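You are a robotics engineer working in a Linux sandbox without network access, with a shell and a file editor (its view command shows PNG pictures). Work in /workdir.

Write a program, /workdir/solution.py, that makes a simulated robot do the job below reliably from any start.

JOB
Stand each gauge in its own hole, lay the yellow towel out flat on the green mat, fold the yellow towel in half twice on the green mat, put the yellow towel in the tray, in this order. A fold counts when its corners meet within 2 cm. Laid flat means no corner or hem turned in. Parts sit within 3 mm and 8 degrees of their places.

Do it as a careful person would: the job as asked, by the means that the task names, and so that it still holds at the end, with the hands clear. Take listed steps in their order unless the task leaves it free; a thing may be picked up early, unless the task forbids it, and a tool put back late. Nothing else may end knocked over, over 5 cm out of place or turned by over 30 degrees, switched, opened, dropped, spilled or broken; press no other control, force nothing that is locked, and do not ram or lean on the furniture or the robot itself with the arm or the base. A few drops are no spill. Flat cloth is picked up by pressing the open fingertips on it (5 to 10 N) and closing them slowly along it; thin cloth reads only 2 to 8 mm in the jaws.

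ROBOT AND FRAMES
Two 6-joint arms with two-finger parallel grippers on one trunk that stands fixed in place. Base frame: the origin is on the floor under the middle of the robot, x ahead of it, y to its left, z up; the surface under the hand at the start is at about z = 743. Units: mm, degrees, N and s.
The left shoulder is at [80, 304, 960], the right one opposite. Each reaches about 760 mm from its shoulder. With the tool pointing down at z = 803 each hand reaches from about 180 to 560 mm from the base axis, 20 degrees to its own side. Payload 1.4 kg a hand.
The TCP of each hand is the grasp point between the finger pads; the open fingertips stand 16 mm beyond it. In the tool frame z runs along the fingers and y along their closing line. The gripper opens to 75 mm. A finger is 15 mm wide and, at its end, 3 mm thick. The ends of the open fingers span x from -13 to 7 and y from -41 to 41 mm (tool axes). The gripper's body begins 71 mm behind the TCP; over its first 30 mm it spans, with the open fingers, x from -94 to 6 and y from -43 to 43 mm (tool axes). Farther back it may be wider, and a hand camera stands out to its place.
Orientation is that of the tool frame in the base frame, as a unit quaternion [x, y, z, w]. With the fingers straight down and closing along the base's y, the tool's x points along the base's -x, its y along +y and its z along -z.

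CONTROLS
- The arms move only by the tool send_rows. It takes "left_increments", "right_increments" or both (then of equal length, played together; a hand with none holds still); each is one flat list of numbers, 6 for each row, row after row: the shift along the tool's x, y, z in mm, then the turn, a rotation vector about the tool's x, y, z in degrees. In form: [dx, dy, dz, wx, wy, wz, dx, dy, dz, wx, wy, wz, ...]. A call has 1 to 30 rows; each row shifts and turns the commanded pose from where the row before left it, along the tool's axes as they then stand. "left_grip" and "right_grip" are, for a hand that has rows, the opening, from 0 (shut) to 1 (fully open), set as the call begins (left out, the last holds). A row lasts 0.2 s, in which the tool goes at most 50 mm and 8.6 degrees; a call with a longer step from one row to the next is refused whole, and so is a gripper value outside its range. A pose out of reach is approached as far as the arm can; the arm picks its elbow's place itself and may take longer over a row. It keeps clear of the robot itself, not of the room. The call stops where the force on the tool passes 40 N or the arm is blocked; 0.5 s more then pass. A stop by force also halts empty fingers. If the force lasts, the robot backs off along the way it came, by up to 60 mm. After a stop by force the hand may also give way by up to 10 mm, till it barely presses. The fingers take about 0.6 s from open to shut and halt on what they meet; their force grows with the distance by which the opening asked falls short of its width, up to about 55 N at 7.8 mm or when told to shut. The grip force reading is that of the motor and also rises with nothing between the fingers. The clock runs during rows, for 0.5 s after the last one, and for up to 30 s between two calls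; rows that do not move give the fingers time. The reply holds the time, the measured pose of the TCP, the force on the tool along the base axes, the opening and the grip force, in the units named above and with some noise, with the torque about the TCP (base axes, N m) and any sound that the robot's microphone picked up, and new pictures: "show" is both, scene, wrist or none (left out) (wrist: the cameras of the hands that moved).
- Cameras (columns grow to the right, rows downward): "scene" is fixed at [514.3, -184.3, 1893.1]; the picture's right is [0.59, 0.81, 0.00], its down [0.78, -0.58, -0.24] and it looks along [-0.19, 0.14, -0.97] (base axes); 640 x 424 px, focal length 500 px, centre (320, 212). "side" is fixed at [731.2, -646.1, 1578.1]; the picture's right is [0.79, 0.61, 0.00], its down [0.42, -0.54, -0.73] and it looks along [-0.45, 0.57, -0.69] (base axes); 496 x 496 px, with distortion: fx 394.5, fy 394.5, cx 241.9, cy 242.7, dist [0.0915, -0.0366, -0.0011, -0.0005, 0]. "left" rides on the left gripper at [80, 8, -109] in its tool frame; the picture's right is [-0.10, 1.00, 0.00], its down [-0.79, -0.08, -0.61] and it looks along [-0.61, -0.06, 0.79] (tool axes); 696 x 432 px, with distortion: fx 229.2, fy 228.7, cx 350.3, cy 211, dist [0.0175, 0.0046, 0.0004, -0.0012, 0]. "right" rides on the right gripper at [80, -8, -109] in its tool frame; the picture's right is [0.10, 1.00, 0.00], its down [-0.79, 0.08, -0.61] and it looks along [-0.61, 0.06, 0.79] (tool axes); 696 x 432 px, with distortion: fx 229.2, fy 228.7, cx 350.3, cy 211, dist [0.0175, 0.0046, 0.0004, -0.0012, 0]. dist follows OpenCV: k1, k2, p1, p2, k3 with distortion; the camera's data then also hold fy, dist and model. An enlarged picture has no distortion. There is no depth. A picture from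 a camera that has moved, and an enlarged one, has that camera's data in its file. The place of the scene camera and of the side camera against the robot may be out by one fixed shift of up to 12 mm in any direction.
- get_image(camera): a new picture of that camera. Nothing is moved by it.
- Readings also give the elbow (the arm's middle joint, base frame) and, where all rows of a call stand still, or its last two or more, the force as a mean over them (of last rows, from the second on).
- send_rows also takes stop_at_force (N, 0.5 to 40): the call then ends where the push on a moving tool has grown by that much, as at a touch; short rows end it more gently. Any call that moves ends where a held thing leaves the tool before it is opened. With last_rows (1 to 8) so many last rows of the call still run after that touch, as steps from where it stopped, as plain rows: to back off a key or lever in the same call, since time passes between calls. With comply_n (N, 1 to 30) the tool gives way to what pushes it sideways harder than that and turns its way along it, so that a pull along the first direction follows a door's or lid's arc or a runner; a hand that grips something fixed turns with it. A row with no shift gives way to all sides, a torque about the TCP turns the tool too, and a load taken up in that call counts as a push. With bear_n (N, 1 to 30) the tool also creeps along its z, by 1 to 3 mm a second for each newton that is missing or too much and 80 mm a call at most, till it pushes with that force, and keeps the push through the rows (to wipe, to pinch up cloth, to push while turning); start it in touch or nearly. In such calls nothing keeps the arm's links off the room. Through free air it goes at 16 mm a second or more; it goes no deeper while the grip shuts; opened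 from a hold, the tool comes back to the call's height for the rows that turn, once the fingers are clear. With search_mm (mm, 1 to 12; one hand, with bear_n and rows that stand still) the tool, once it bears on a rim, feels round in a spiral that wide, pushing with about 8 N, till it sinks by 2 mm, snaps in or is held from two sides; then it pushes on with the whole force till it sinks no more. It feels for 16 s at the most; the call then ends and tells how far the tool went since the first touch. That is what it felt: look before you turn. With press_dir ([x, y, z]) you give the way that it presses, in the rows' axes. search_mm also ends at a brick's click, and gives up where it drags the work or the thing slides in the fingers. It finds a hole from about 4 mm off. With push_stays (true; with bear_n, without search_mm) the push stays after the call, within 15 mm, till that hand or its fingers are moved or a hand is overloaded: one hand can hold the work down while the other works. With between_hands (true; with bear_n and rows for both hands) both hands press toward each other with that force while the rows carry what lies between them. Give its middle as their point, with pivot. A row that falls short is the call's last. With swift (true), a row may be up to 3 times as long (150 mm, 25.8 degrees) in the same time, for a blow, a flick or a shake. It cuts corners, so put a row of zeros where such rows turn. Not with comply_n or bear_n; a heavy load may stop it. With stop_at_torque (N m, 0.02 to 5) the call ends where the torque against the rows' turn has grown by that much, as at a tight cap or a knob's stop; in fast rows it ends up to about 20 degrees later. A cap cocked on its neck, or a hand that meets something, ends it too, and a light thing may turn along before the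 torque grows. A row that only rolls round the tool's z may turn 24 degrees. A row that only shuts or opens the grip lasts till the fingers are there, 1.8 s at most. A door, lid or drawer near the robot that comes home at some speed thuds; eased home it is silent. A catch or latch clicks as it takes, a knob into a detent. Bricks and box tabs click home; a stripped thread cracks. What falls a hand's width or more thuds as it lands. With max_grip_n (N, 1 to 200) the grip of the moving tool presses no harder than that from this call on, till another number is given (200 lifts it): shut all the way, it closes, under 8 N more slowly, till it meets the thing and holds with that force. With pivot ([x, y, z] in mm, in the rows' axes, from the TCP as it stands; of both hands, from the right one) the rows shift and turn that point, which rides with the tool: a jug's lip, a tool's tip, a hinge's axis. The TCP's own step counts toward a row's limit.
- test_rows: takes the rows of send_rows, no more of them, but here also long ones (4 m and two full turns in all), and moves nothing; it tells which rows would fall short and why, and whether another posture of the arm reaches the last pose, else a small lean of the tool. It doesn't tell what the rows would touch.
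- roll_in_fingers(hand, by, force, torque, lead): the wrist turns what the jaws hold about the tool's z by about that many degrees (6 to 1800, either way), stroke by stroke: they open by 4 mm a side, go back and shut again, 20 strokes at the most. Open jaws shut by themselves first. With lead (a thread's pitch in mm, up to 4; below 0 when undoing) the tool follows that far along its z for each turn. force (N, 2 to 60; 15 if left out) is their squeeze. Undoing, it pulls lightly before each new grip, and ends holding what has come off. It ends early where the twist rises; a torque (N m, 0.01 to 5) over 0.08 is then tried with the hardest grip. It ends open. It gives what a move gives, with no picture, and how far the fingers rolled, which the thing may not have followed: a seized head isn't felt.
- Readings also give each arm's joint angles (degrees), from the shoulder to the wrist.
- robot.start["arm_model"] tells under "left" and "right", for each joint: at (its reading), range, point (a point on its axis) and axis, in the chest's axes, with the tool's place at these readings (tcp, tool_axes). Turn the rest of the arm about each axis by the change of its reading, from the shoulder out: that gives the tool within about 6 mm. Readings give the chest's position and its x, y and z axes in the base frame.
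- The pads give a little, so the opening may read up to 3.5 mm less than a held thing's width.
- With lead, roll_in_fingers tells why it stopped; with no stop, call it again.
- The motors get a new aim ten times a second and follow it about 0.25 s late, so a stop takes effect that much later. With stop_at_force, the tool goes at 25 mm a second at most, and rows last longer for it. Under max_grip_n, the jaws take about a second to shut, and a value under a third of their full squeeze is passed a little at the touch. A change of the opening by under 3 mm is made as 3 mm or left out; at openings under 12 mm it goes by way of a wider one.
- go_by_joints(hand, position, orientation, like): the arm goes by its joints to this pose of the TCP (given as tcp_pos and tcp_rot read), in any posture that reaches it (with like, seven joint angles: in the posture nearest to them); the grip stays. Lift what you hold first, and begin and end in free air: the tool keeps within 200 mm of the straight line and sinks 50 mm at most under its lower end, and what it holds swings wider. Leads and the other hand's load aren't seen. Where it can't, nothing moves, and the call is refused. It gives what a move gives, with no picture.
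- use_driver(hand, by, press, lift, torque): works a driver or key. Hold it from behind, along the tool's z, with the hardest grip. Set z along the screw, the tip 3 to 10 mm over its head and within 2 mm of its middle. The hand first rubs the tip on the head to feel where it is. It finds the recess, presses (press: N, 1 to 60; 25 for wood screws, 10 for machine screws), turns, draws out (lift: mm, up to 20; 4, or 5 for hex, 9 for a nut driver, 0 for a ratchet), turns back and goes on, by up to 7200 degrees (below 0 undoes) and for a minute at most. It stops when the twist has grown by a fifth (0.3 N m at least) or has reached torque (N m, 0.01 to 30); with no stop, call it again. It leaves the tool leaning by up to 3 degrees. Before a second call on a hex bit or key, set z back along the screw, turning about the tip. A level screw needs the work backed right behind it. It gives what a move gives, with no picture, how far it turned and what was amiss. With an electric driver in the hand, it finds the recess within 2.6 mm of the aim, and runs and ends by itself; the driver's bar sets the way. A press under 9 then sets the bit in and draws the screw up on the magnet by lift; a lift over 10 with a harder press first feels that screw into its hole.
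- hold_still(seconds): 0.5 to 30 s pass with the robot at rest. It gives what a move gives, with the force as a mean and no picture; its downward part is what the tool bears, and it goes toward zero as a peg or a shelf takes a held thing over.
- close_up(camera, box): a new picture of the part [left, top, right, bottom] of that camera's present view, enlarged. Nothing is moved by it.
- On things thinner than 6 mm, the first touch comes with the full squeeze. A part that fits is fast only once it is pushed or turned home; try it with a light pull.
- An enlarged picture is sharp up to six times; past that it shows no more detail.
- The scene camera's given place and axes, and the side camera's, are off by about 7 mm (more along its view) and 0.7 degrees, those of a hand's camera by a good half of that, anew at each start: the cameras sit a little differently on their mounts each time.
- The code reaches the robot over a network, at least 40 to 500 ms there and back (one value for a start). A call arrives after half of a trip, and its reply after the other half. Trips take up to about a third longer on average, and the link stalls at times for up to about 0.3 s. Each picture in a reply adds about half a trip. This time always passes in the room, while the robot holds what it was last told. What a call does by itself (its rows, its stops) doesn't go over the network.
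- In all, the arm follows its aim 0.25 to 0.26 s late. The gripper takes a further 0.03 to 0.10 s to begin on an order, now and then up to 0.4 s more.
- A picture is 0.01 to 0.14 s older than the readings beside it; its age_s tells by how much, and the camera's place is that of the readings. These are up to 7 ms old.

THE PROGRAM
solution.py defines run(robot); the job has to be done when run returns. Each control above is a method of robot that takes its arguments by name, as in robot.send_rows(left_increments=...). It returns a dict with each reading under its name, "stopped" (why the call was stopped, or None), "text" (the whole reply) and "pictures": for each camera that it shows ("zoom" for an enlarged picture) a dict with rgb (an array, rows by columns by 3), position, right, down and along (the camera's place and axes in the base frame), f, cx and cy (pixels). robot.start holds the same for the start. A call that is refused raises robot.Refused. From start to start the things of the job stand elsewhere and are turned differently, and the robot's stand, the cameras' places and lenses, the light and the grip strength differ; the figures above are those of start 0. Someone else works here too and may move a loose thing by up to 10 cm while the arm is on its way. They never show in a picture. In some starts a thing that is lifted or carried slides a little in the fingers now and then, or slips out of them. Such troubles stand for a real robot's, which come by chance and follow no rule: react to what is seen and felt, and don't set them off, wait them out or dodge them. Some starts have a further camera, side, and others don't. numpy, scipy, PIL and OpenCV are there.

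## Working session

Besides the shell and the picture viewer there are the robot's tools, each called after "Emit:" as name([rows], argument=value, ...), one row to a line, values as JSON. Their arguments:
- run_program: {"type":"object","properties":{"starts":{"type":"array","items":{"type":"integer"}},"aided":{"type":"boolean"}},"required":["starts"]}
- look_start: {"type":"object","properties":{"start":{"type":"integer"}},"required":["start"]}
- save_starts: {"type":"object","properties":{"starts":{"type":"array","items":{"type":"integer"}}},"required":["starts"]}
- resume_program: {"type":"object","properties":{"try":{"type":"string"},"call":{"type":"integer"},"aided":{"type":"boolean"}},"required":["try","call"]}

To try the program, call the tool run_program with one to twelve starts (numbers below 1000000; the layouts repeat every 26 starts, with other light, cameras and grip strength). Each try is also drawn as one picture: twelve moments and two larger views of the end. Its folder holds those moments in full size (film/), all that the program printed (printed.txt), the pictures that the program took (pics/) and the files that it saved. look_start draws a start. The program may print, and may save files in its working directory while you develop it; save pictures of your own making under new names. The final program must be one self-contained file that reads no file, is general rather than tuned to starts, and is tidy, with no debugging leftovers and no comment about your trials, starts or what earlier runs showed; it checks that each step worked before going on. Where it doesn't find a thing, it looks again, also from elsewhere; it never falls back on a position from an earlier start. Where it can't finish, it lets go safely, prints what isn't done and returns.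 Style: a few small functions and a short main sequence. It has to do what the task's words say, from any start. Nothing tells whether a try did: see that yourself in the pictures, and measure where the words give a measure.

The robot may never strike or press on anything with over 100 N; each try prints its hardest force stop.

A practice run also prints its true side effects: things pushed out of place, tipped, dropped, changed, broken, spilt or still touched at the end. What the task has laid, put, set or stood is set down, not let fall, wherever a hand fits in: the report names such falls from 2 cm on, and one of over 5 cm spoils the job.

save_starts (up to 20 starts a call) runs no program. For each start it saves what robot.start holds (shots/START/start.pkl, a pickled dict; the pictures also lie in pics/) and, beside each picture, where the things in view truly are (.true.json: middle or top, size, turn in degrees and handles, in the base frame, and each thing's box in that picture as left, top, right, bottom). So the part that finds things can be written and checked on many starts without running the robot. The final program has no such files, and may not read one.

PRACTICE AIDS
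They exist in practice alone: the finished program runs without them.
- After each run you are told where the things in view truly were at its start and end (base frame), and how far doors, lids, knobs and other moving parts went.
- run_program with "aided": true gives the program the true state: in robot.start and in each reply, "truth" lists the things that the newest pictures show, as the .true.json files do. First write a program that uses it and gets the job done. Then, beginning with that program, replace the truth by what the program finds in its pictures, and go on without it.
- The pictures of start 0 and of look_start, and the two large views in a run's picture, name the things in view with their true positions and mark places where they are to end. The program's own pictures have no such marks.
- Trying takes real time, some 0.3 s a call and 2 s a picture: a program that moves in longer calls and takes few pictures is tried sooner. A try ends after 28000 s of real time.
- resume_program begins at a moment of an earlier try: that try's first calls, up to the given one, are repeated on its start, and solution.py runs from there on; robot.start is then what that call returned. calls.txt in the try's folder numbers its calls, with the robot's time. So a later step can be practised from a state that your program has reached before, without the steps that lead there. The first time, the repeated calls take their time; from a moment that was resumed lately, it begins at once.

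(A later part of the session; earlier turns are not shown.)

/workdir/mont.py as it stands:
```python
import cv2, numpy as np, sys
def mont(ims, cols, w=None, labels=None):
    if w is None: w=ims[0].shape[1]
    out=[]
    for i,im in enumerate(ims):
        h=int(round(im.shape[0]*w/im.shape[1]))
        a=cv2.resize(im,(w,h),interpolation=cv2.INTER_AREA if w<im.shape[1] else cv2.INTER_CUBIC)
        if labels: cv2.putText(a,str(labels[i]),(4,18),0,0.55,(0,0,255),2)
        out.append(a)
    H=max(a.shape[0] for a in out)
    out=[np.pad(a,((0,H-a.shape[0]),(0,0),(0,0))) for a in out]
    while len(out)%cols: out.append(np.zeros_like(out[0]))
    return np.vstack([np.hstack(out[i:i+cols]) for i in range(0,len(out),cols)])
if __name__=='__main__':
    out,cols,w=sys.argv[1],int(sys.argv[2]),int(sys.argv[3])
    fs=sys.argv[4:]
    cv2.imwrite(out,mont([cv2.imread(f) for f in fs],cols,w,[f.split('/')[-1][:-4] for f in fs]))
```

```bash
cd /workdir; cat > tab.py <<'E'
import json,pickle,glob,numpy as np
for i in range(32):
    T={}
    for f in glob.glob(f'shots/{i}/pics/*.true.json'):
        for t in json.load(open(f))['things']: T[t['name']]=t
    s=pickle.load(open(f'shots/{i}/start.pkl','rb'))
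    b=T['oak block']
    I=lambda a:[int(x) for x in a]
    print(i,'L',I(s['left_tcp_pos']),'R',I(s['right_tcp_pos']),len(s['pictures']),'f',s['pictures']['scene']['f'],I(s['pictures']['scene']['position']), s['pictures']['left']['f'],end='')
    tr=T['tray']
    print('   block',I(b['centre']),I(b['size']),b['yaw'],'mat',I(T['green mat']['top']),T['green mat']['yaw'],'tray',I(tr.get('top',tr.get('centre'))),I(tr['size']),tr['yaw'])
    print('   g',[(int(t['size'][0]),int(t['centre'][0]),int(t['centre'][1])) for n,t in T.items() if 'gauge' in n], set(t['size'][2] for n,t in T.items() if 'gauge' in n))
    t=T['yellow towel'];print('   towel',I(t['centre']),[I(c) for c in t['own_corners']],t['lies_open'],t['top_z'], [n for n in T if 'gauge' not in n][4:])
E
python3 tab.py; cat shots/3/pics/000_scene.true.json | tail -c 600
```

```text
0 L [329, 361, 972] R [272, 10, 974] 4 f 500.1 [514, -184, 1893] 229.2   block [548, 361, 755] [160, 106, 30] 20.0 mat [455, 0, 743] -90.0 tray [370, -385, 744] [204, 264] -90.0
   g [(16, 419, 350), (20, 217, 445), (24, 217, 301), (28, 251, 512), (32, 412, 299), (36, 451, 498), (40, 282, 368)] {62.0}
   towel [333, -134, 763] [[322, -191, 744], [372, -224, 790], [435, -115, 744], [260, -10, 744]] 0.29 801.0 []
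1 L [332, 217, 973] R [267, -71, 973] 4 f 582.5 [769, -1054, 1748] 229.2   block [567, 305, 755] [160, 106, 30] -156.0 mat [505, -50, 743] -90.0 tray [420, -435, 744] [204, 264] -90.0
   g [(16, 442, 327), (20, 265, 307), (24, 373, 345), (28, 537, 422), (32, 388, 421), (36, 250, 229), (40, 322, 278)] {62.0}
   towel [374, -144, 764] [[379, -191, 744], [462, -206, 772], [487, -156, 744], [315, -13, 744]] 0.28 813.0 []
2 L [365, 221, 972] R [269, -49, 973] 4 f 459.2 [257, -490, 2226] 229.2   block [581, 369, 755] [160, 106, 30] -156.0 mat [455, -100, 743] -90.0 tray [370, -485, 744] [204, 264] -90.0
   g [(16, 350, 355), (20, 329, 451), (24, 220, 215), (28, 395, 324), (32, 464, 227), (36, 335, 245), (40, 241, 318)] {62.0}
   towel [306, -195, 762] [[308, -246, 744], [375, -261, 777], [420, -151, 744], [208, -70, 744]] 0.33 804.0 []
3 L [240, 488, 1018] R [318, -99, 973] 4 f 460.5 [629, -203, 1893] 229.2   block [616, 358, 755] [160, 106, 30] 92.0 mat [555, -50, 743] -90.0 tray [470, -435, 755] [210, 270, 30] -90.0
   g [(16, 417, 350), (20, 561, 243), (24, 347, 432), (28, 328, 344), (32, 521, 384), (36, 467, 312), (40, 436, 418)] {62.0}
   towel [382, -214, 761] [[383, -276, 744], [398, -371, 772], [406, -157, 744], [267, -136, 741]] 0.29 800.0 []
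4 L [232, 497, 1000] R [316, -106, 974] 4 f 420.9 [834, 157, 1867] 229.2   block [679, 353, 755] [160, 106, 30] 178.0 mat [555, -50, 743] -90.0 tray [470, -435, 755] [210, 270, 30] -90.0
   g [(16, 439, 467), (20, 564, 293), (24, 562, 474), (28, 441, 277), (32, 380, 414), (36, 448, 389), (40, 522, 356)] {62.0}
   towel [391, -194, 760] [[364, -223, 744], [447, -329, 769], [454, -222, 744], [340, -50, 744]] 0.31 809.0 []
5 L [317, 236, 1024] R [320, -95, 973] 4 f 412.9 [730, 163, 1896] 229.2   block [611, 345, 755] [160, 106, 30] 42.0 mat [505, -50, 743] -90.0 tray [420, -435, 755] [210, 270, 30] -90.0
   g [(16, 448, 433), (20, 328, 221), (24, 300, 270), (28, 396, 407), (32, 401, 265), (36, 371, 339), (40, 374, 499)] {62.0}
   towel [331, -192, 763] [[317, -240, 744], [427, -219, 773], [438, -172, 744], [235, -97, 743]] 0.27 812.0 []
6 L [367, 225, 973] R [269, -61, 972] 4 f 369.7 [155, -278, 1872] 229.2   block [615, 263, 755] [160, 106, 30] -90.0 mat [505, -100, 743] -90.0 tray [420, -485, 744] [204, 264] -90.0
   g [(16, 431, 281), (20, 317, 196), (24, 493, 272), (28, 437, 342), (32, 457, 448), (36, 323, 372), (40, 342, 262)] {62.0}
   towel [394, -228, 760] [[396, -276, 744], [481, -288, 772], [519, -178, 744], [282, -127, 744]] 0.32 807.0 []
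7 L [193, 529, 969] R [269, 18, 975] 4 f 403.4 [507, -299, 1875] 229.2   block [613, 405, 755] [160, 106, 30] 13.0 mat [555, 50, 743] -90.0 tray [470, -335, 744] [204, 264] -90.0
   g [(16, 356, 399), (20, 457, 529), (24, 474, 462), (28, 400, 371), (32, 360, 500), (36, 525, 589), (40, 330, 564)] {62.0}
   towel [376, -97, 762] [[378, -144, 744], [473, -140, 744], [461, -54, 744], [324, 23, 744]] 0.31 804.0 []
8 L [340, 257, 973] R [267, -65, 973] 4 f 450.9 [497, 373, 2209] 229.2   block [532, 297, 755] [160, 106, 30] -72.0 mat [505, -50, 743] -90.0 tray [420, -435, 744] [204, 264] -90.0
   g [(16, 416, 358), (20, 356, 326), (24, 359, 259), (28, 295, 363), (32, 416, 302), (36, 380, 416), (40, 601, 451)] {62.0}
   towel [364, -148, 764] [[345, -200, 744], [413, -244, 757], [444, -191, 744], [337, 3, 744]] 0.27 805.0 []
9 L [221, 504, 1006] R [268, -22, 996] 4 f 507.1 [601, -221, 1915] 229.2   block [623, 356, 755] [160, 106, 30] 174.0 mat [505, -50, 743] -90.0 tray [420, -435, 744] [204, 264] -90.0
   g [(16, 505, 402), (20, 260, 389), (24, 387, 244), (28, 447, 334), (32, 266, 295), (36, 344, 436), (40, 528, 252)] {62.0}
   towel [338, -208, 766] [[337, -263, 744], [457, -216, 744], [428, -170, 744], [237, -149, 743]] 0.25 819.0 []
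10 L [302, 137, 973] R [260, -71, 1020] 4 f 378.2 [593, 295, 1867] 229.2   block [438, 243, 755] [160, 106, 30] 0.0 mat [455, -100, 743] -90.0 tray [370, -485, 744] [204, 264] -90.0
   g [(16, 292, 219), (20, 451, 337), (24, 319, 440), (28, 366, 371), (32, 234, 225), (36, 218, 334), (40, 450, 450)] {62.0}
   towel [332, -209, 762] [[334, -256, 744], [428, -248, 744], [442, -181, 744], [247, -82, 744]] 0.31 808.0 []
11 L [334, 207, 972] R [268, -54, 972] 4 f 403.7 [724, 168, 1834] 229.2   block [524, 312, 755] [160, 106, 30] -88.0 mat [505, -50, 743] -90.0 tray [420, -435, 744] [204, 264] -90.0
   g [(16, 284, 328), (20, 440, 390), (24, 329, 330), (28, 270, 435), (32, 649, 260), (36, 583, 442), (40, 353, 250)] {62.0}
   towel [303, -206, 764] [[284, -252, 744], [342, -322, 784], [300, -280, 792], [248, -70, 744]] 0.23 804.0 []
12 L [250, 477, 968] R [310, -121, 973] 4 f 405.8 [566, -439, 1844] 229.2   block [630, 251, 755] [160, 106, 30] 26.0 mat [555, -100, 743] -90.0 tray [470, -485, 744] [204, 264] -90.0
   g [(16, 374, 349), (20, 452, 225), (24, 309, 231), (28, 315, 293), (32, 614, 417), (36, 436, 389), (40, 428, 306)] {62.0}
   towel [393, -248, 763] [[365, -280, 744], [418, -367, 769], [447, -268, 744], [372, -128, 744]] 0.25 811.0 []
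13 L [341, 204, 973] R [268, -52, 999] 4 f 464.8 [849, 97, 1846] 229.2   block [553, 317, 755] [160, 106, 30] 92.0 mat [555, -50, 743] -90.0 tray [470, -435, 744] [204, 264] -90.0
   g [(16, 440, 242), (20, 310, 320), (24, 392, 318), (28, 457, 431), (32, 310, 250), (36, 358, 398), (40, 450, 342)] {62.0}
   towel [435, -195, 763] [[442, -240, 744], [541, -229, 744], [540, -217, 744], [363, -87, 744]] 0.27 812.0 []
14 L [335, 209, 972] R [269, -48, 997] 4 f 377.4 [684, 489, 1695] 229.2   block [480, 310, 755] [160, 106, 30] -90.0 mat [455, -50, 743] -90.0 tray [370, -435, 744] [204, 264] -90.0
   g [(16, 331, 239), (20, 354, 301), (24, 447, 463), (28, 229, 248), (32, 360, 461), (36, 217, 347), (40, 287, 422)] {62.0}
   towel [275, -215, 760] [[267, -260, 744], [363, -304, 771], [371, -223, 744], [193, -87, 743]] 0.3 794.0 []
15 L [350, 184, 965] R [308, -127, 964] 4 f 498.3 [781, -141, 1825] 229.2   block [641, 312, 755] [160, 106, 30] -149.0 mat [555, -100, 743] -90.0 tray [470, -485, 755] [210, 270, 30] -90.0
   g [(16, 409, 396), (20, 343, 198), (24, 461, 402), (28, 320, 360), (32, 397, 245), (36, 464, 263), (40, 571, 440)] {62.0}
   towel [341, -259, 761] [[319, -291, 744], [315, -402, 784], [371, -271, 779], [273, -161, 747]] 0.29 792.0 []
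16 L [251, 475, 1001] R [313, -114, 973] 4 f 398.1 [493, -176, 1947] 229.2   block [639, 259, 755] [160, 106, 30] 136.0 mat [555, -100, 743] -90.0 tray [470, -485, 744] [204, 264] -90.0
   g [(16, 361, 229), (20, 303, 198), (24, 476, 416), (28, 528, 446), (32, 425, 320), (36, 412, 209), (40, 487, 249)] {62.0}
   towel [377, -183, 764] [[352, -234, 744], [488, -223, 750], [464, -162, 744], [279, -76, 741]] 0.27 807.0 []
17 L [208, 512, 1023] R [272, -28, 973] 4 f 335.6 [563, 336, 1834] 229.2   block [550, 379, 755] [160, 106, 30] 5.0 mat [455, 0, 743] -90.0 tray [370, -385, 755] [210, 270, 30] -90.0
   g [(16, 303, 321), (20, 479, 287), (24, 335, 502), (28, 250, 307), (32, 575, 277), (36, 224, 382), (40, 352, 406)] {62.0}
   towel [295, -172, 764] [[267, -184, 744], [298, -278, 768], [289, -227, 779], [191, -38, 744]] 0.28 802.0 []
18 L [317, 240, 972] R [318, -92, 974] 4 f 504.7 [803, -225, 1863] 229.2   block [654, 356, 755] [160, 106, 30] 4.0 mat [555, -50, 743] -90.0 tray [470, -435, 755] [210, 270, 30] -90.0
   g [(16, 326, 376), (20, 506, 305), (24, 402, 252), (28, 395, 340), (32, 411, 416), (36, 311, 284), (40, 575, 499)] {62.0}
   towel [402, -143, 766] [[401, -181, 744], [500, -185, 784], [496, -116, 744], [310, -54, 744]] 0.23 817.0 []
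19 L [300, 145, 973] R [312, -109, 974] 4 f 501.8 [795, -283, 1847] 229.2   block [602, 281, 755] [160, 106, 30] -19.0 mat [555, -150, 743] -90.0 tray [470, -535, 744] [204, 264] -90.0
   g [(16, 362, 372), (20, 465, 163), (24, 549, 158), (28, 358, 247), (32, 295, 219), (36, 412, 197), (40, 616, 154)] {62.0}
   towel [363, -211, 762] [[369, -260, 744], [465, -249, 744], [446, -249, 749], [289, -58, 744]] 0.31 804.0 []
20 L [233, 494, 972] R [268, -58, 973] 4 f 456.8 [594, -327, 1906] 229.2   block [712, 334, 755] [160, 106, 30] 16.0 mat [555, -50, 743] -90.0 tray [470, -435, 744] [204, 264] -90.0
   g [(16, 353, 384), (20, 357, 318), (24, 567, 433), (28, 503, 395), (32, 360, 442), (36, 410, 261), (40, 487, 273)] {62.0}
   towel [409, -160, 763] [[421, -202, 744], [522, -185, 744], [536, -138, 744], [307, -67, 744]] 0.29 809.0 []
21 L [235, 499, 970] R [264, -70, 973] 4 f 454.0 [563, -364, 1872] 229.2   block [641, 298, 755] [160, 106, 30] -139.0 mat [505, -50, 743] -90.0 tray [420, -435, 744] [204, 264] -90.0
   g [(16, 316, 264), (20, 375, 238), (24, 466, 347), (28, 422, 399), (32, 458, 259), (36, 374, 339), (40, 275, 338)] {62.0}
   towel [305, -127, 764] [[293, -176, 748], [398, -192, 744], [414, -125, 744], [266, -23, 744]] 0.27 806.0 []
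22 L [325, 225, 972] R [269, -60, 972] 4 f 530.1 [734, 216, 2218] 229.2   block [550, 321, 755] [160, 106, 30] -159.0 mat [455, -50, 743] -90.0 tray [370, -435, 744] [204, 264] -90.0
   g [(16, 337, 336), (20, 267, 456), (24, 511, 461), (28, 400, 309), (32, 388, 229), (36, 222, 383), (40, 285, 285)] {62.0}
   towel [277, -191, 767] [[254, -233, 744], [335, -275, 772], [363, -218, 744], [239, -61, 744]] 0.25 818.0 []
23 L [305, 130, 990] R [253, -94, 1010] 4 f 475.0 [668, -90, 1847] 229.2   block [568, 266, 755] [160, 106, 30] 87.0 mat [555, -100, 743] -90.0 tray [470, -485, 744] [204, 264] -90.0
   g [(16, 384, 198), (20, 386, 322), (24, 328, 260), (28, 392, 251), (32, 470, 313), (36, 487, 420), (40, 330, 315)] {62.0}
   towel [325, -245, 761] [[323, -290, 744], [423, -296, 744], [457, -248, 744], [264, -126, 730]] 0.29 804.0 []
24 L [210, 516, 1004] R [270, -54, 973] 4 f 420.9 [475, -201, 1890] 229.2   block [618, 367, 755] [160, 106, 30] 105.0 mat [505, 0, 743] -90.0 tray [420, -385, 755] [210, 270, 30] -90.0
   g [(16, 373, 470), (20, 250, 310), (24, 446, 297), (28, 326, 430), (32, 449, 438), (36, 324, 341), (40, 391, 397)] {62.0}
   towel [326, -134, 765] [[309, -179, 744], [405, -208, 744], [421, -183, 744], [280, -5, 744]] 0.26 817.0 []
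25 L [196, 523, 1011] R [270, 3, 975] 4 f 506.4 [726, 63, 1913] 229.2   block [584, 365, 755] [160, 106, 30] -110.0 mat [455, 0, 743] -90.0 tray [370, -385, 744] [204, 264] -90.0
   g [(16, 235, 425), (20, 236, 368), (24, 280, 504), (28, 338, 452), (32, 333, 382), (36, 367, 545), (40, 469, 497)] {62.0}
   towel [327, -130, 765] [[326, -179, 744], [428, -179, 745], [435, -139, 744], [258, -18, 744]] 0.27 810.0 []
26 L [187, 521, 999] R [268, -35, 973] 4 f 367.8 [622, 292, 1852] 229.2   block [548, 361, 755] [160, 106, 30] 20.0 mat [455, 0, 743] -90.0 tray [370, -385, 755] [210, 270, 30] -90.0
   g [(16, 419, 350), (20, 217, 445), (24, 217, 301), (28, 251, 512), (32, 412, 299), (36, 451, 498), (40, 282, 368)] {62.0}
   towel [333, -134, 763] [[322, -191, 744], [372, -224, 790], [435, -115, 744], [260, -10, 744]] 0.29 801.0 []
27 L [232, 496, 971] R [321, -92, 974] 4 f 422.9 [743, 162, 1879] 229.2   block [567, 305, 755] [160, 106, 30] -156.0 mat [505, -50, 743] -90.0 tray [420, -435, 755] [210, 270, 30] -90.0
   g [(16, 442, 327), (20, 265, 307), (24, 373, 345), (28, 537, 422), (32, 388, 421), (36, 250, 229), (40, 322, 278)] {62.0}
   towel [374, -144, 764] [[379, -191, 744], [462, -206, 772], [487, -156, 744], [315, -13, 744]] 0.28 813.0 []
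28 L [232, 491, 970] R [271, -40, 994] 4 f 442.1 [415, -193, 1944] 229.2   block [581, 369, 755] [160, 106, 30] -156.0 mat [455, -100, 743] -90.0 tray [370, -485, 744] [204, 264] -90.0
   g [(16, 350, 355), (20, 329, 451), (24, 220, 215), (28, 395, 324), (32, 464, 227), (36, 335, 245), (40, 241, 318)] {62.0}
   towel [306, -195, 762] [[308, -246, 744], [375, -261, 777], [420, -151, 744], [208, -70, 744]] 0.33 804.0 []
29 L [240, 492, 1007] R [318, -100, 973] 4 f 450.5 [593, -24, 1919] 229.2   block [616, 358, 755] [160, 106, 30] 92.0 mat [555, -50, 743] -90.0 tray [470, -435, 755] [210, 270, 30] -90.0
   g [(16, 417, 350), (20, 561, 243), (24, 347, 432), (28, 328, 344), (32, 521, 384), (36, 467, 312), (40, 436, 418)] {62.0}
   towel [382, -214, 761] [[383, -276, 744], [398, -371, 772], [406, -157, 744], [267, -136, 741]] 0.29 800.0 []
30 L [231, 493, 969] R [268, -38, 999] 4 f 478.1 [701, 33, 1912] 229.2   block [679, 353, 755] [160, 106, 30] 178.0 mat [555, -50, 743] -90.0 tray [470, -435, 744] [204, 264] -90.0
   g [(16, 439, 467), (20, 564, 293), (24, 562, 474), (28, 441, 277), (32, 380, 414), (36, 448, 389), (40, 522, 356)] {62.0}
   towel [391, -194, 760] [[364, -223, 744], [447, -329, 769], [454, -222, 744], [340, -50, 744]] 0.31 809.0 []
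31 L [315, 238, 1011] R [267, -54, 972] 4 f 506.0 [661, -247, 1898] 229.2   block [611, 345, 755] [160, 106, 30] 42.0 mat [505, -50, 743] -90.0 tray [420, -435, 744] [204, 264] -90.0
   g [(16, 448, 433), (20, 328, 221), (24, 300, 270), (28, 396, 407), (32, 401, 265), (36, 371, 339), (40, 374, 499)] {62.0}
   towel [331, -192, 763] [[317, -240, 744], [427, -219, 773], [438, -172, 744], [235, -97, 743]] 0.27 812.0 []
.0], [267.0, -136.0, 741.0], [398.0, -371.0, 772.0], [441.0, -334.0, 772.0]], "top_z": 800.0, "own_corners": [[383.0, -276.0, 744.0], [398.0, -371.0, 772.0], [406.0, -157.0, 744.0], [267.0, -136.0, 741.0]], "lies_open": 0.29, "box": [212, 220, 310, 322]}, {"name": "green mat", "top": [555.0, -50.0, 743.0], "size": [520.0, 520.0], "yaw": -90.0}, {"name": "tray", "top": [470.0, -435.0, 744.0], "size": [204.0, 264.0], "yaw": -90.0}, {"name": "tray", "centre": [470.0, -435.0, 755.0], "size": [210.0, 270.0, 30.0], "yaw": -90.0, "tilt": 0, "foot_top_z": [740.0, 770.0], "box": [142, 284, 273, 424]}]}
```

```bash
cd /workdir; cat > solution.py <<'E'
import numpy as np, time, os, pickle
from scipy.spatial.transform import Rotation as Rot
def run(robot):
    print(os.getcwd(), [m for m in dir(robot) if not m.startswith('_')])
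    s=robot.start
    print(s.keys())
    t=time.time()
    r=robot.close_up(camera='scene',box=[240,190,350,300]); print(r['text'], {k:(v if k!='rgb' else v.shape) for k,v in r['pictures']['zoom'].items()}, time.time()-t)
    r=robot.close_up(camera='scene',box=[460,150,570,250]); print(r['text'], time.time()-t)
    r=robot.close_up(camera='left',box=[290,140,420,270]); print(r['text'],{k:(v if k!='rgb' else v.shape) for k,v in r['pictures']['zoom'].items()}, time.time()-t)
    r=robot.close_up(camera='left',box=[0,0,696,432]); print(r['text'],{k:(v if k!='rgb' else v.shape) for k,v in r['pictures']['zoom'].items()}, time.time()-t)
    r=robot.send_rows(left_increments=[-10,0,20,0,0,0]*5,right_increments=[-5,-25,15,0,0,0]*5,show='both'); print(r['text'], r.keys(), time.time()-t)
    r=robot.close_up(camera='left',box=[250,100,450,300]); 
    r=robot.close_up(camera='right',box=[200,0,500,300]); 
    r=robot.hold_still(seconds=2); print(r['text'], time.time()-t)
    r=robot.test_rows(left_increments=[-300,0,0,0,0,0]+[-50,0,0,0,0,0]*5); print(r, time.time()-t)
    r=robot.send_rows(left_increments=[0,0,0,0,0,0]*3,left_grip=0,show='wrist'); print(r['text'], r.keys(), time.time()-t)
    r=robot.get_image(camera='left'); print(r['text'], r.keys(), time.time()-t)
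    print(r.get('truth'))
E
```

```text
(no output)
```

Emit:
run_program(starts=[0], aided=true)

```text
start 0: the program ran to its end; ended at 7 s after 11 calls; force stops 0; side effects: none; picture: runs/003_start0/film.png
truly, at the start (base frame, mm): oak block middle [548.0, 361.0, 755.0], turned 20.0 degrees; sixteen millimetre gauge middle [419.0, 350.0, 771.0], turned -100.0 degrees; twenty millimetre gauge middle [217.0, 445.0, 771.0], turned -179.0 degrees; twenty-four millimetre gauge middle [217.0, 301.0, 771.0], turned 148.0 degrees; twenty-eight millimetre gauge middle [251.0, 512.0, 771.0], turned 42.0 degrees; thirty-two millimetre gauge middle [412.0, 299.0, 771.0], turned -82.0 degrees; thirty-six millimetre gauge middle [451.0, 498.0, 771.0], turned 126.0 degrees; forty millimetre gauge middle [282.0, 368.0, 771.0], turned -151.0 degrees; yellow towel middle [333.0, -134.0, 763.0], its own corners [[322.0, -191.0, 744.0], [372.0, -224.0, 790.0], [435.0, -115.0, 744.0], [260.0, -10.0, 744.0]], 29% lying open; green mat top [455.0, 0.0, 743.0], turned -90.0 degrees; tray top [370.0, -385.0, 744.0], turned -90.0 degrees
truly, at the end (base frame, mm): oak block middle [548.0, 361.0, 755.0], turned 20.0 degrees; sixteen millimetre gauge middle [419.0, 350.0, 771.0], turned -100.0 degrees; twenty millimetre gauge middle [217.0, 445.0, 771.0], turned -179.0 degrees; twenty-four millimetre gauge middle [217.0, 301.0, 771.0], turned 148.0 degrees; twenty-eight millimetre gauge middle [251.0, 512.0, 771.0], turned 42.0 degrees; thirty-two millimetre gauge middle [412.0, 299.0, 771.0], turned -82.0 degrees; thirty-six millimetre gauge middle [451.0, 498.0, 771.0], turned 126.0 degrees; forty millimetre gauge middle [282.0, 368.0, 771.0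], turned -151.0 degrees; yellow towel middle [333.0, -134.0, 763.0], its own corners [[322.0, -191.0, 744.0], [372.0, -224.0, 790.0], [435.0, -115.0, 744.0], [260.0, -10.0, 744.0]], 29% lying open; green mat top [455.0, 0.0, 743.0], turned -90.0 degrees; tray top [370.0, -385.0, 744.0], turned -90.0 degrees; tray middle [370.0, -385.0, 755.0], turned -90.0 degrees
.9]
chest axes: [[1.0, 0.0, 0.0], [0.0, 1.0, 0.0], [0.0, 0.0, 1.0]] dict_keys(['stopped', 'text', 'time', 'left_tcp_pos', 'left_tcp_rot', 'left_wrist_force', 'left_mean force', 'left_ft_torque', 'left_width', 'left_grasp_force', 'left_joint angles', 'left_elbow', 'right_tcp_pos', 'right_tcp_rot', 'right_wrist_force', 'right_mean force', 'right_ft_torque', 'right_width', 'right_grasp_force', 'right_joint angles', 'right_elbow', "left joints allow a turn about the tool's z of", 'chest position', 'chest axes', 'truth', 'pictures']) 22.977371215820312
taken dict_keys(['stopped', 'text', 'taken', 'truth', 'pictures']) 24.49765419960022
[{'name': 'oak block', 'centre': [548.0, 361.0, 755.0], 'size': [160.0, 106.0, 30.0], 'yaw': 20.0, 'tilt': 0, 'foot_top_z': [740.0, 770.0]}, {'name': 'sixteen millimetre gauge', 'centre': [419.0, 350.0, 771.0], 'size': [16.0, 16.0, 62.0], 'yaw': -100.0, 'tilt': 0, 'foot_top_z': [740.0, 802.0]}, {'name': 'twenty millimetre gauge', 'centre': [217.0, 445.0, 771.0], 'size': [20.0, 20.0, 62.0], 'yaw': -179.0, 'tilt': 0, 'foot_top_z': [740.0, 802.0]}, {'name': 'twenty-four millimetre gauge', 'centre': [217.0, 301.0, 771.0], 'size': [24.0, 24.0, 62.0], 'yaw': 148.0, 'tilt': 0, 'foot_top_z': [740.0, 802.0]}, {'name': 'twenty-eight millimetre gauge', 'centre': [251.0, 512.0, 771.0], 'size': [28.0, 28.0, 62.0], 'yaw': 42.0, 'tilt': 0, 'foot_top_z': [740.0, 802.0]}, {'name': 'thirty-two millimetre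 gauge', 'centre': [412.0, 299.0, 771.0], 'size': [32.0, 32.0, 62.0], 'yaw': -82.0, 'tilt': 0, 'foot_top_z': [740.0, 802.0]}, {'name': 'thirty-six millimetre gauge', 'centre': [451.0, 498.0, 771.0], 'size': [36.0, 36.0, 62.0], 'yaw': 126.0, 'tilt': 0, 'foot_top_z': [740.0, 802.0]}, {'name': 'forty millimetre gauge', 'centre': [282.0, 368.0, 771.0], 'size': [40.0, 40.0, 62.0], 'yaw': -151.0, 'tilt': 0, 'foot_top_z': [740.0, 802.0]}, {'name': 'yellow towel', 'centre': [333.0, -134.0, 763.0], 'corners': [[260.0, -10.0, 744.0], [240.0, -131.0, 770.0], [352.0, -234.0, 749.0], [456.0, -123.0, 758.0]], 'top_z': 801.0, 'own_corners': [[322.0, -191.0, 744.0], [372.0, -224.0, 790.0], [435.0, -115.0, 744.0], [260.0, -10.0, 744.0]], 'lies_open': 0.29}, {'name': 'green mat', 'top': [455.0, 0.0, 743.0], 'size': [520.0, 520.0], 'yaw': -90.0}, {'name': 'tray', 'top': [370.0, -385.0, 744.0], 'size': [204.0, 264.0], 'yaw': -90.0}, {'name': 'tray', 'centre': [370.0, -385.0, 755.0], 'size': [210.0, 270.0, 30.0], 'yaw': -90.0, 'tilt': 0, 'foot_top_z': [740.0, 770.0]}]
```

```bash
cd /workdir; ls -R runs; cat runs/003_start0/printed.txt | cut -c1-600 | head -120; cat runs/003_start0/calls.txt
```

```text
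runs:
003_start0

runs/003_start0:
calls.txt
film
film.png
pics
printed.txt
solution.py

runs/003_start0/film:
00_0s.png
01_0s.png
02_0s.png
03_2s.png
04_2s.png
05_2s.png
06_2s.png
07_2s.png
08_2s.png
09_7s.png
10_7s.png
11_7s.png

runs/003_start0/pics:
000_left.json
000_left.png
000_right.json
000_right.png
000_scene.json
000_scene.png
000_side.json
000_side.png
001_zoom.json
001_zoom.png
002_zoom.json
002_zoom.png
003_zoom.json
003_zoom.png
004_zoom.json
004_zoom.png
005_left.json
005_left.png
005_right.json
005_right.png
005_scene.json
005_scene.png
006_zoom.json
006_zoom.png
007_zoom.json
007_zoom.png
010_left.json
010_left.png
011_left.json
011_left.png
/workdir/runs/003_start0 ['Refused', 'start']
dict_keys(['stopped', 'text', 'time', 'left_tcp_pos', 'left_tcp_rot', 'left_wrist_force', 'left_ft_torque', 'left_width', 'left_grasp_force', 'left_joint angles', 'left_elbow', 'right_tcp_pos', 'right_tcp_rot', 'right_wrist_force', 'right_ft_torque', 'right_width', 'right_grasp_force', 'right_joint angles', 'right_elbow', 'chest position', 'chest axes', 'truth', 'pictures', 'arm_model'])
3.85 times; it has an f, cx and cy of its own {'position': array([ 514.3, -184.3, 1893.1]), 'right': array([0.5921, 0.8059, 0.    ]), 'down': array([ 0.7827, -0.5751, -0.2381]), 'along': array([-0.1918,  0.1409, -0.9713]), 'f': 1927.6, 'cx': 416.4, 'cy': 84.8, 'age_s': 0.05, 'rgb': (424, 640, 3)} 1.5483629703521729
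4.24 times; it has an f, cx and cy of its own 2.591165781021118
3.34 times; it has an f, cx and cy of its own {'position': array([ 249.7,  369.3, 1082.4]), 'right': array([0.1173, 0.993 , 0.0146]), 'down': array([ 0.7824, -0.1015,  0.6144]), 'along': array([ 0.6115, -0.0606, -0.7888]), 'f': 764.6, 'cx': 332.2, 'cy': 237.0, 'age_s': 0.035, 'rgb': (434, 696, 3)} 4.102790832519531
1.02 times; it has an f, cx and cy of its own {'position': array([ 249.7,  369.3, 1082.4]), 'right': array([0.1173, 0.993 , 0.0146]), 'down': array([ 0.7824, -0.1015,  0.6144]), 'along': array([ 0.6115, -0.0606, -0.7888]), 'f': 234.1, 'cx': 348.5, 'cy': 212.4, 'age_s': 0.025, 'rgb': (434, 696, 3)} 5.379575729370117
time: 2.0
left_tcp_pos: [378.7, 363.4, 882.3]
left_tcp_rot: [0.012, 1.0, 0.007, 0.005]
left_wrist_force: [0.7, 0.5, 2.8]
left_ft_torque: [-0.01, 0.11, -0.09]
left_width: 75.1
left_grasp_force: 0.1
left_joint angles: [-9.4, 23.6, 0.0, 98.4, 57.3, 90.7, -10.9]
left_elbow: [184.1, 321.2, 1202.0]
right_tcp_pos: [295.2, -115.6, 895.0]
right_tcp_rot: [0.001, 1.0, -0.013, -0.014]
right_wrist_force: [7.2, 6.8, 0.2]
right_ft_torque: [-0.09, 0.15, -0.1]
right_width: 75.1
right_grasp_force: 0.0
right_joint angles: [33.7, 18.4, 0.0, 103.0, 60.7, 90.4, 33.7]
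right_elbow: [146.0, -243.1, 1209.9]
left joints allow a turn about the tool's z of: [110.0, -130.0]
right joints allow a turn about the tool's z of: [80.0, -160.0]
chest position: [-0.2, 0.1, 959.9]
chest axes: [[1.0, 0.0, 0.0], [0.0, 1.0, 0.0], [0.0, 0.0, 1.0]] dict_keys(['stopped', 'text', 'time', 'left_tcp_pos', 'left_tcp_rot', 'left_wrist_force', 'left_ft_torque', 'left_width', 'left_grasp_force', 'left_joint angles', 'left_elbow', 'right_tcp_pos', 'right_tcp_rot', 'right_wrist_force', 'right_ft_torque', 'right_width', 'right_grasp_force', 'right_joint angles', 'right_elbow', "left joints allow a turn about the tool's z of", "right joints allow a turn about the tool's z of", 'chest position', 'chest axes', 'truth', 'pictures']) 10.233048677444458
time: 4.8
left_tcp_pos: [380.9, 363.7, 881.4]
left_tcp_rot: [0.012, 1.0, 0.008, 0.009]
left_wrist_force: [-0.1, 1.0, 2.1]
left_mean force: [0.48, 1.08, 2.86]
left_ft_torque: [-0.05, 0.09, -0.07]
left_width: 75.1
left_grasp_force: 0.0
left_joint angles: [-9.4, 23.7, 0.0, 98.4, 56.8, 90.7, -10.8]
left_elbow: [184.1, 321.2, 1202.0]
right_tcp_pos: [299.1, -113.9, 894.7]
right_tcp_rot: [-0.006, 1.0, -0.007, -0.005]
right_wrist_force: [6.6, 5.7, 0.1]
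right_mean force: [6.85, 5.51, 0.76]
right_ft_torque: [-0.14, 0.07, -0.08]
right_width: 75.1
right_grasp_force: 0.0
right_joint angles: [33.6, 18.2, 0.0, 103.1, 59.6, 90.4, 32.9]
right_elbow: [145.1, -243.1, 1211.1]
chest position: [-0.2, 0.1, 959.9]
chest axes: [[1.0, 0.0, 0.0], [0.0, 1.0, 0.0], [0.0, 0.0, 1.0]] 18.508666515350342
{'stopped': None, 'text': 'left hand would fall short: row 1, 2, 3, 4, 5, 6 (row 1: joint 4 at its end (1 is at the shoulder); short by 155.0 mm and 0.0 degrees; no clear posture reaches the last pose from here)', 'left hand would fall short': 'row 1, 2, 3, 4, 5, 6 (row 1: joint 4 at its end (1 is at the shoulder); short by 155.0 mm and 0.0 degrees; no clear posture reaches the last pose from here)', 'truth': [{'name': 'oak block', 'centre': [548.0, 361.0, 755.0], 'size': [160.0, 106.0, 30.0], 'yaw': 20.0, 'tilt': 0, 'foot_top_z': [740.0, 770.0]}, {'name': 'sixteen millimetre gauge', 'centre':
time: 6.4
left_tcp_pos: [380.8, 363.6, 881.2]
left_tcp_rot: [0.011, 1.0, 0.008, 0.009]
left_wrist_force: [-1.4, -0.8, 2.2]
left_mean force: [-1.35, 0.41, 2.47]
left_ft_torque: [-0.03, 0.05, -0.13]
left_width: 0.0
left_grasp_force: 36.6
left_joint angles: [-9.4, 23.7, 0.0, 98.4, 56.8, 90.7, -10.7]
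left_elbow: [184.1, 321.2, 1202.0]
right_tcp_pos: [299.0, -114.0, 894.7]
right_tcp_rot: [-0.006, 1.0, -0.007, -0.005]
right_wrist_force: [6.7, 5.7, 1.5]
right_mean force: [6.72, 5.34, 0.77]
right_ft_torque: [-0.09, 0.1, -0.07]
right_width: 75.1
right_grasp_force: 0.1
right_joint angles: [33.6, 18.2, 0.0, 103.2, 59.6, 90.4, 32.9]
right_elbow: [145.1, -243.1, 1211.1]
left joints allow a turn about the tool's z of: [110.0, -130.0]
chest position: [-0.2, 0.1, 959.9]
chest axes: [[1.0, 0.0, 0.0], [0.0, 1.0, 0.0], [0.0, 0.0, 1.0]] dict_keys(['stopped', 'text', 'time', 'left_tcp_pos', 'left_tcp_rot', 'left_wrist_force', 'left_mean force', 'left_ft_torque', 'left_width', 'left_grasp_force', 'left_joint angles', 'left_elbow', 'right_tcp_pos', 'right_tcp_rot', 'right_wrist_force', 'right_mean force', 'right_ft_torque', 'right_width', 'right_grasp_force', 'right_joint angles', 'right_elbow', "left joints allow a turn about the tool's z of", 'chest position', 'chest axes', 'truth', 'pictures']) 22.977371215820312
taken dict_keys(['stopped', 'text', 'taken', 'truth', 'pictures']) 24.49765419960022
[{'name': 'oak block', 'centre': [548.0, 361.0, 755.0], 'size': [160.0, 106.0, 30.0], 'yaw': 20.0, 'tilt': 0, 'foot_top_z': [740.0, 770.0]}, {'name': 'sixteen millimetre gauge', 'centre': [419.0, 350.0, 771.0], 'size': [16.0, 16.0, 62.0], 'yaw': -100.0, 'tilt': 0, 'foot_top_z': [740.0, 802.0]}, {'name': 'twenty millimetre gauge', 'centre': [217.0, 445.0, 771.0], 'size': [20.0, 20.0, 62.0], 'yaw': -179.0, 'tilt': 0, 'foot_top_z': [740.0, 802.0]}, {'name': 'twenty-four millimetre gauge', 'centre': [217.0, 301.0, 771.0], 'size': [24.0, 24.0, 62.0], 'yaw': 148.0, 'tilt': 0, 'foot_top_z': [740.0, 8
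1 0.1 s close_up
2 0.2 s close_up
3 0.3 s close_up
4 0.3 s close_up
5 2.0 s send_rows
6 2.1 s close_up
7 2.2 s close_up
8 4.8 s hold_still
9 4.9 s test_rows
10 6.4 s send_rows
11 6.5 s get_image
```

```bash
cd /workdir; P=runs/003_start0/pics; python3 mont.py v/a.png 3 696 $P/001_zoom.png $P/002_zoom.png $P/003_zoom.png $P/005_left.png $P/005_right.png $P/006_zoom.png $P/007_zoom.png $P/011_left.png $P/004_zoom.png
```

```text
(no output)
```

View /workdir/v/a.png

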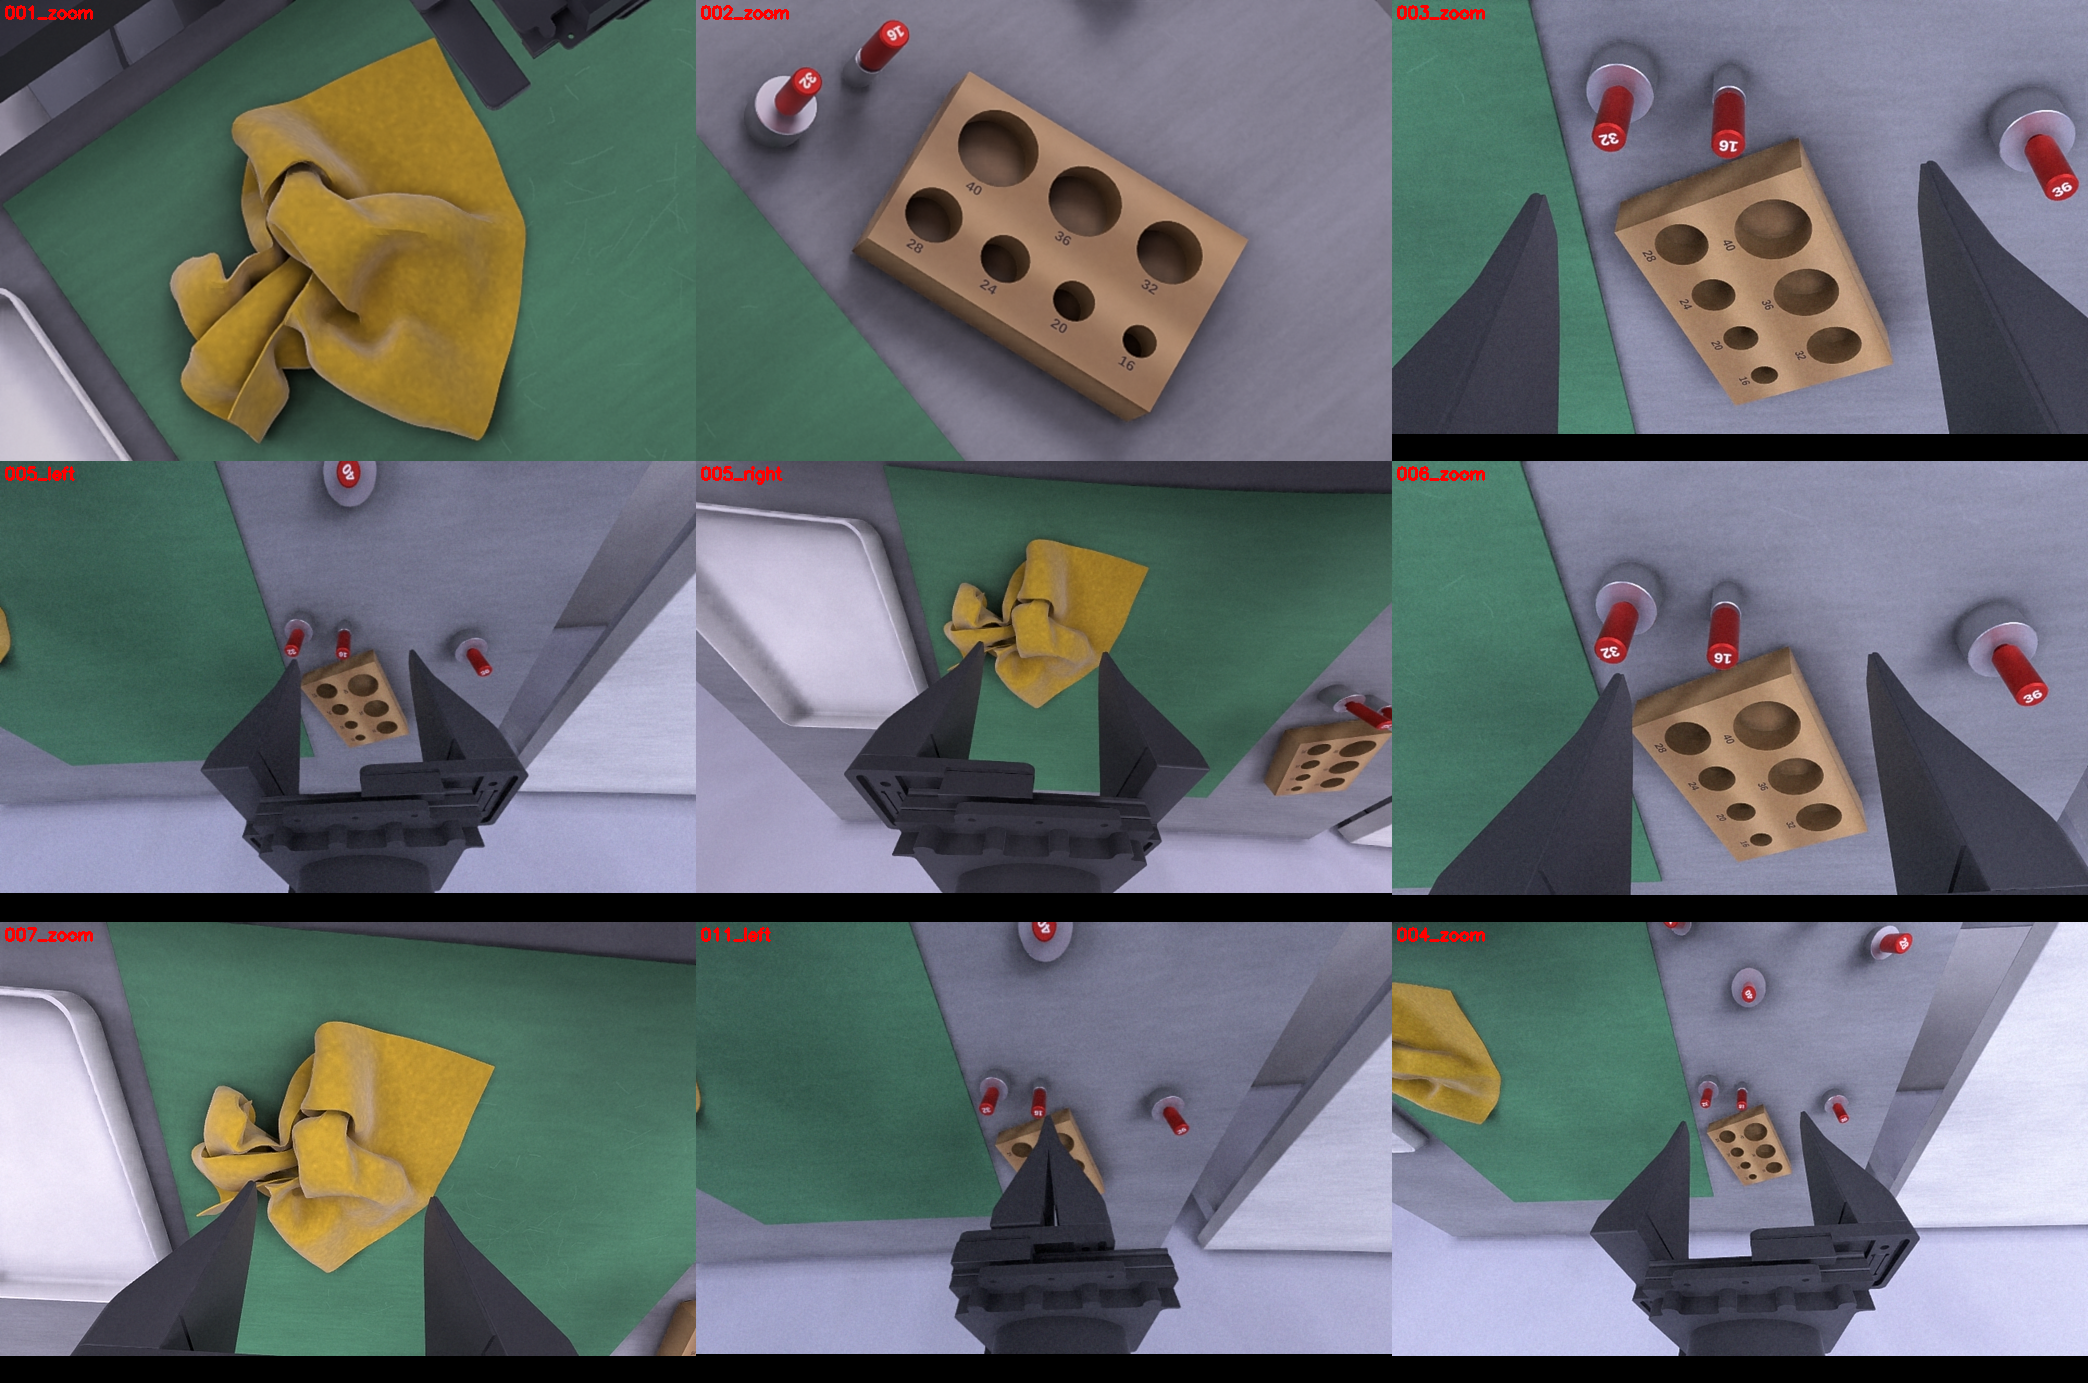

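```bash
cd /workdir; cat > kin.py <<'E'
import numpy as np, pickle
from scipy.spatial.transform import Rotation as Rot
def rot(v): return Rot.from_rotvec(v,degrees=True).as_matrix()
class Kin:
    def __init__(s,start,hand):
        m=start['arm_model'][hand]; keep=[0,1,3,4,5,6]
        s.q0=np.array(m['at'])[keep]; s.lim=np.array(m['range'])[keep]
        s.pt=np.array(m['point'])[keep]+start['chest position']; s.ax=np.array(m['axis'])[keep]
        s.p0=np.array(m['tcp'])+start['chest position']; s.R0=np.array(m['tool_axes']).T
    def fk(s,q):
        R=np.eye(3);t=np.zeros(3);P=[];A=[]
        for i in range(6):
            P.append(R@s.pt[i]+t);A.append(R@s.ax[i])
            Ri=rot(s.ax[i]*(q[i]-s.q0[i]))
            t=t+R@(s.pt[i]-Ri@s.pt[i]);R=R@Ri
        return R@s.p0+t,R@s.R0,np.array(P),np.array(A)
    def ik(s,p,R,q=None,n=60,margin=0):
        q=s.q0.copy() if q is None else np.array(q,float)
        for _ in range(n):
            pc,Rc,P,A=s.fk(q)
            e=np.r_[p-pc,200*Rot.from_matrix(R@Rc.T).as_rotvec()]
            if np.linalg.norm(e)<0.2:break
            J=np.vstack([np.cross(A,pc-P).T,200*A.T])
            d=np.degrees(J.T@np.linalg.solve(J@J.T+100*np.eye(6),e))
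            d*=min(1,20/np.abs(d).max())
            q=np.clip(q+d,s.lim[:,0]+margin,s.lim[:,1]-margin)
        return q,np.linalg.norm(e)
def down(yaw=0,tilt=0):
    return rot([0,0,yaw])@rot([0,-tilt,0])@np.diag([-1.,1,-1])
if __name__=='__main__':
    st=pickle.load(open('shots/0/start.pkl','rb'))
    for h in('left','right'):
        k=Kin(st,h)
        p,R,P,A=k.fk([0,0,90,90,90,0]);print(np.round(P,1),np.round(A,3),p,np.round(R,3))
    k=Kin(st,'left')
    for z in (800,840,880):
      for tilt in(-40,-20,0,10,20,30,40,45,50,55,60,70):
        res=[]
        for yaw in(0,30,60,90,115):
            ok=[r for r in range(60,800,10) if k.ik(np.array([60+r,300,z]),down(yaw,tilt),[0,30,90,40,90,yaw],n=30)[1]<1]
            res.append((min(ok),max(ok)) if ok else None)
        print(z,tilt,res)
E
time python3 kin.py
```

```text
[[  59.8  300.1  919. ]
 [  79.8  300.1  959.9]
 [  79.8  300.  1223.9]
 [ 324.8  300.1 1283.9]
 [ 364.3  300.1 1209.9]
 [ 324.7  300.1 1174.6]] [[ 0.  0. -1.]
 [-0.  1.  0.]
 [-0.  1. -0.]
 [-0.  1. -0.]
 [ 1.  0. -0.]
 [ 0. -0.  1.]] [ 280.73211403  300.12963497 1043.56522829] [[-1. -0. -0.]
 [-0.  1.  0.]
 [ 0.  0. -1.]]
[[  59.8 -299.9  919. ]
 [  79.8 -299.9  959.9]
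 [  79.8 -299.9 1223.9]
 [ 324.8 -299.8 1283.9]
 [ 364.3 -299.8 1209.9]
 [ 324.8 -299.9 1174.6]] [[ 0.  0.  1.]
 [ 0.  1.  0.]
 [ 0.  1.  0.]
 [ 0.  1.  0.]
 [-1.  0.  0.]
 [-0.  0. -1.]] [ 280.75165272 -299.88474077 1043.58679055] [[-1. -0. -0.]
 [-0.  1.  0.]
 [ 0. -0. -1.]]
800 -40 [(60, 290), (60, 310), (60, 380), (60, 500), (60, 590)]
800 -20 [(60, 390), (60, 410), (60, 450), (60, 520), (60, 570)]
800 0 [(60, 480), (60, 490), (60, 500), (60, 520), (60, 540)]
800 10 [(60, 520), (60, 520), (60, 520), (60, 530), (60, 520)]
800 20 [(90, 570), (80, 560), (60, 550), (60, 520), (440, 500)]
800 30 [(150, 610), (130, 600), (60, 570), (100, 520), None]
800 40 [(210, 650), (180, 630), (90, 580), (180, 510), None]
800 45 [(240, 670), (200, 650), (110, 590), (230, 510), None]
800 50 [(260, 690), (220, 670), (130, 600), (290, 500), None]
800 55 [(280, 700), (240, 680), (150, 610), (360, 490), None]
800 60 [(300, 720), (260, 700), (170, 620), (460, 470), None]
800 70 [(370, 740), (270, 720), (220, 640), None, None]
840 -40 [(60, 260), (60, 290), (60, 360), (60, 490), (60, 590)]
840 -20 [(60, 370), (60, 390), (60, 440), (60, 510), (60, 570)]
840 0 [(60, 470), (60, 480), (60, 490), (60, 510), (60, 530)]
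840 10 [(60, 520), (60, 520), (60, 520), (60, 520), (60, 510)]
840 20 [(60, 560), (60, 550), (60, 540), (60, 510), (440, 490)]
840 30 [(70, 600), (60, 590), (60, 560), (100, 510), None]
840 40 [(120, 640), (70, 630), (90, 580), (180, 500), None]
840 45 [(190, 660), (90, 650), (110, 590), (230, 490), None]
840 50 [(230, 680), (100, 660), (130, 600), (290, 480), None]
840 55 [(260, 700), (110, 680), (150, 610), (360, 470), None]
840 60 [(290, 720), (130, 690), (170, 620), None, None]
840 70 [(320, 740), (150, 720), (220, 640), None, None]
880 -40 [(60, 230), (60, 250), (60, 330), (60, 480), (60, 580)]
880 -20 [(60, 350), (60, 360), (60, 420), (60, 490), (60, 560)]
880 0 [(60, 460), (60, 460), (60, 480), (60, 500), (60, 520)]
880 10 [(60, 500), (60, 500), (60, 500), (60, 500), (60, 490)]
880 20 [(60, 550), (60, 540), (60, 530), (60, 500), (440, 460)]
880 30 [(60, 590), (60, 580), (60, 550), (100, 490), None]
880 40 [(100, 640), (80, 620), (90, 570), (180, 480), None]
880 45 [(130, 660), (90, 640), (110, 580), (230, 470), None]
880 50 [(150, 680), (100, 660), (130, 590), (290, 460), None]
880 55 [(170, 700), (110, 670), (150, 600), (360, 440), None]
880 60 [(240, 710), (130, 690), (170, 610), None, None]
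880 70 [(310, 740), (150, 720), (220, 630), None, None]
real	0m42.914s
user	0m42.901s
sys	0m0.056s
```

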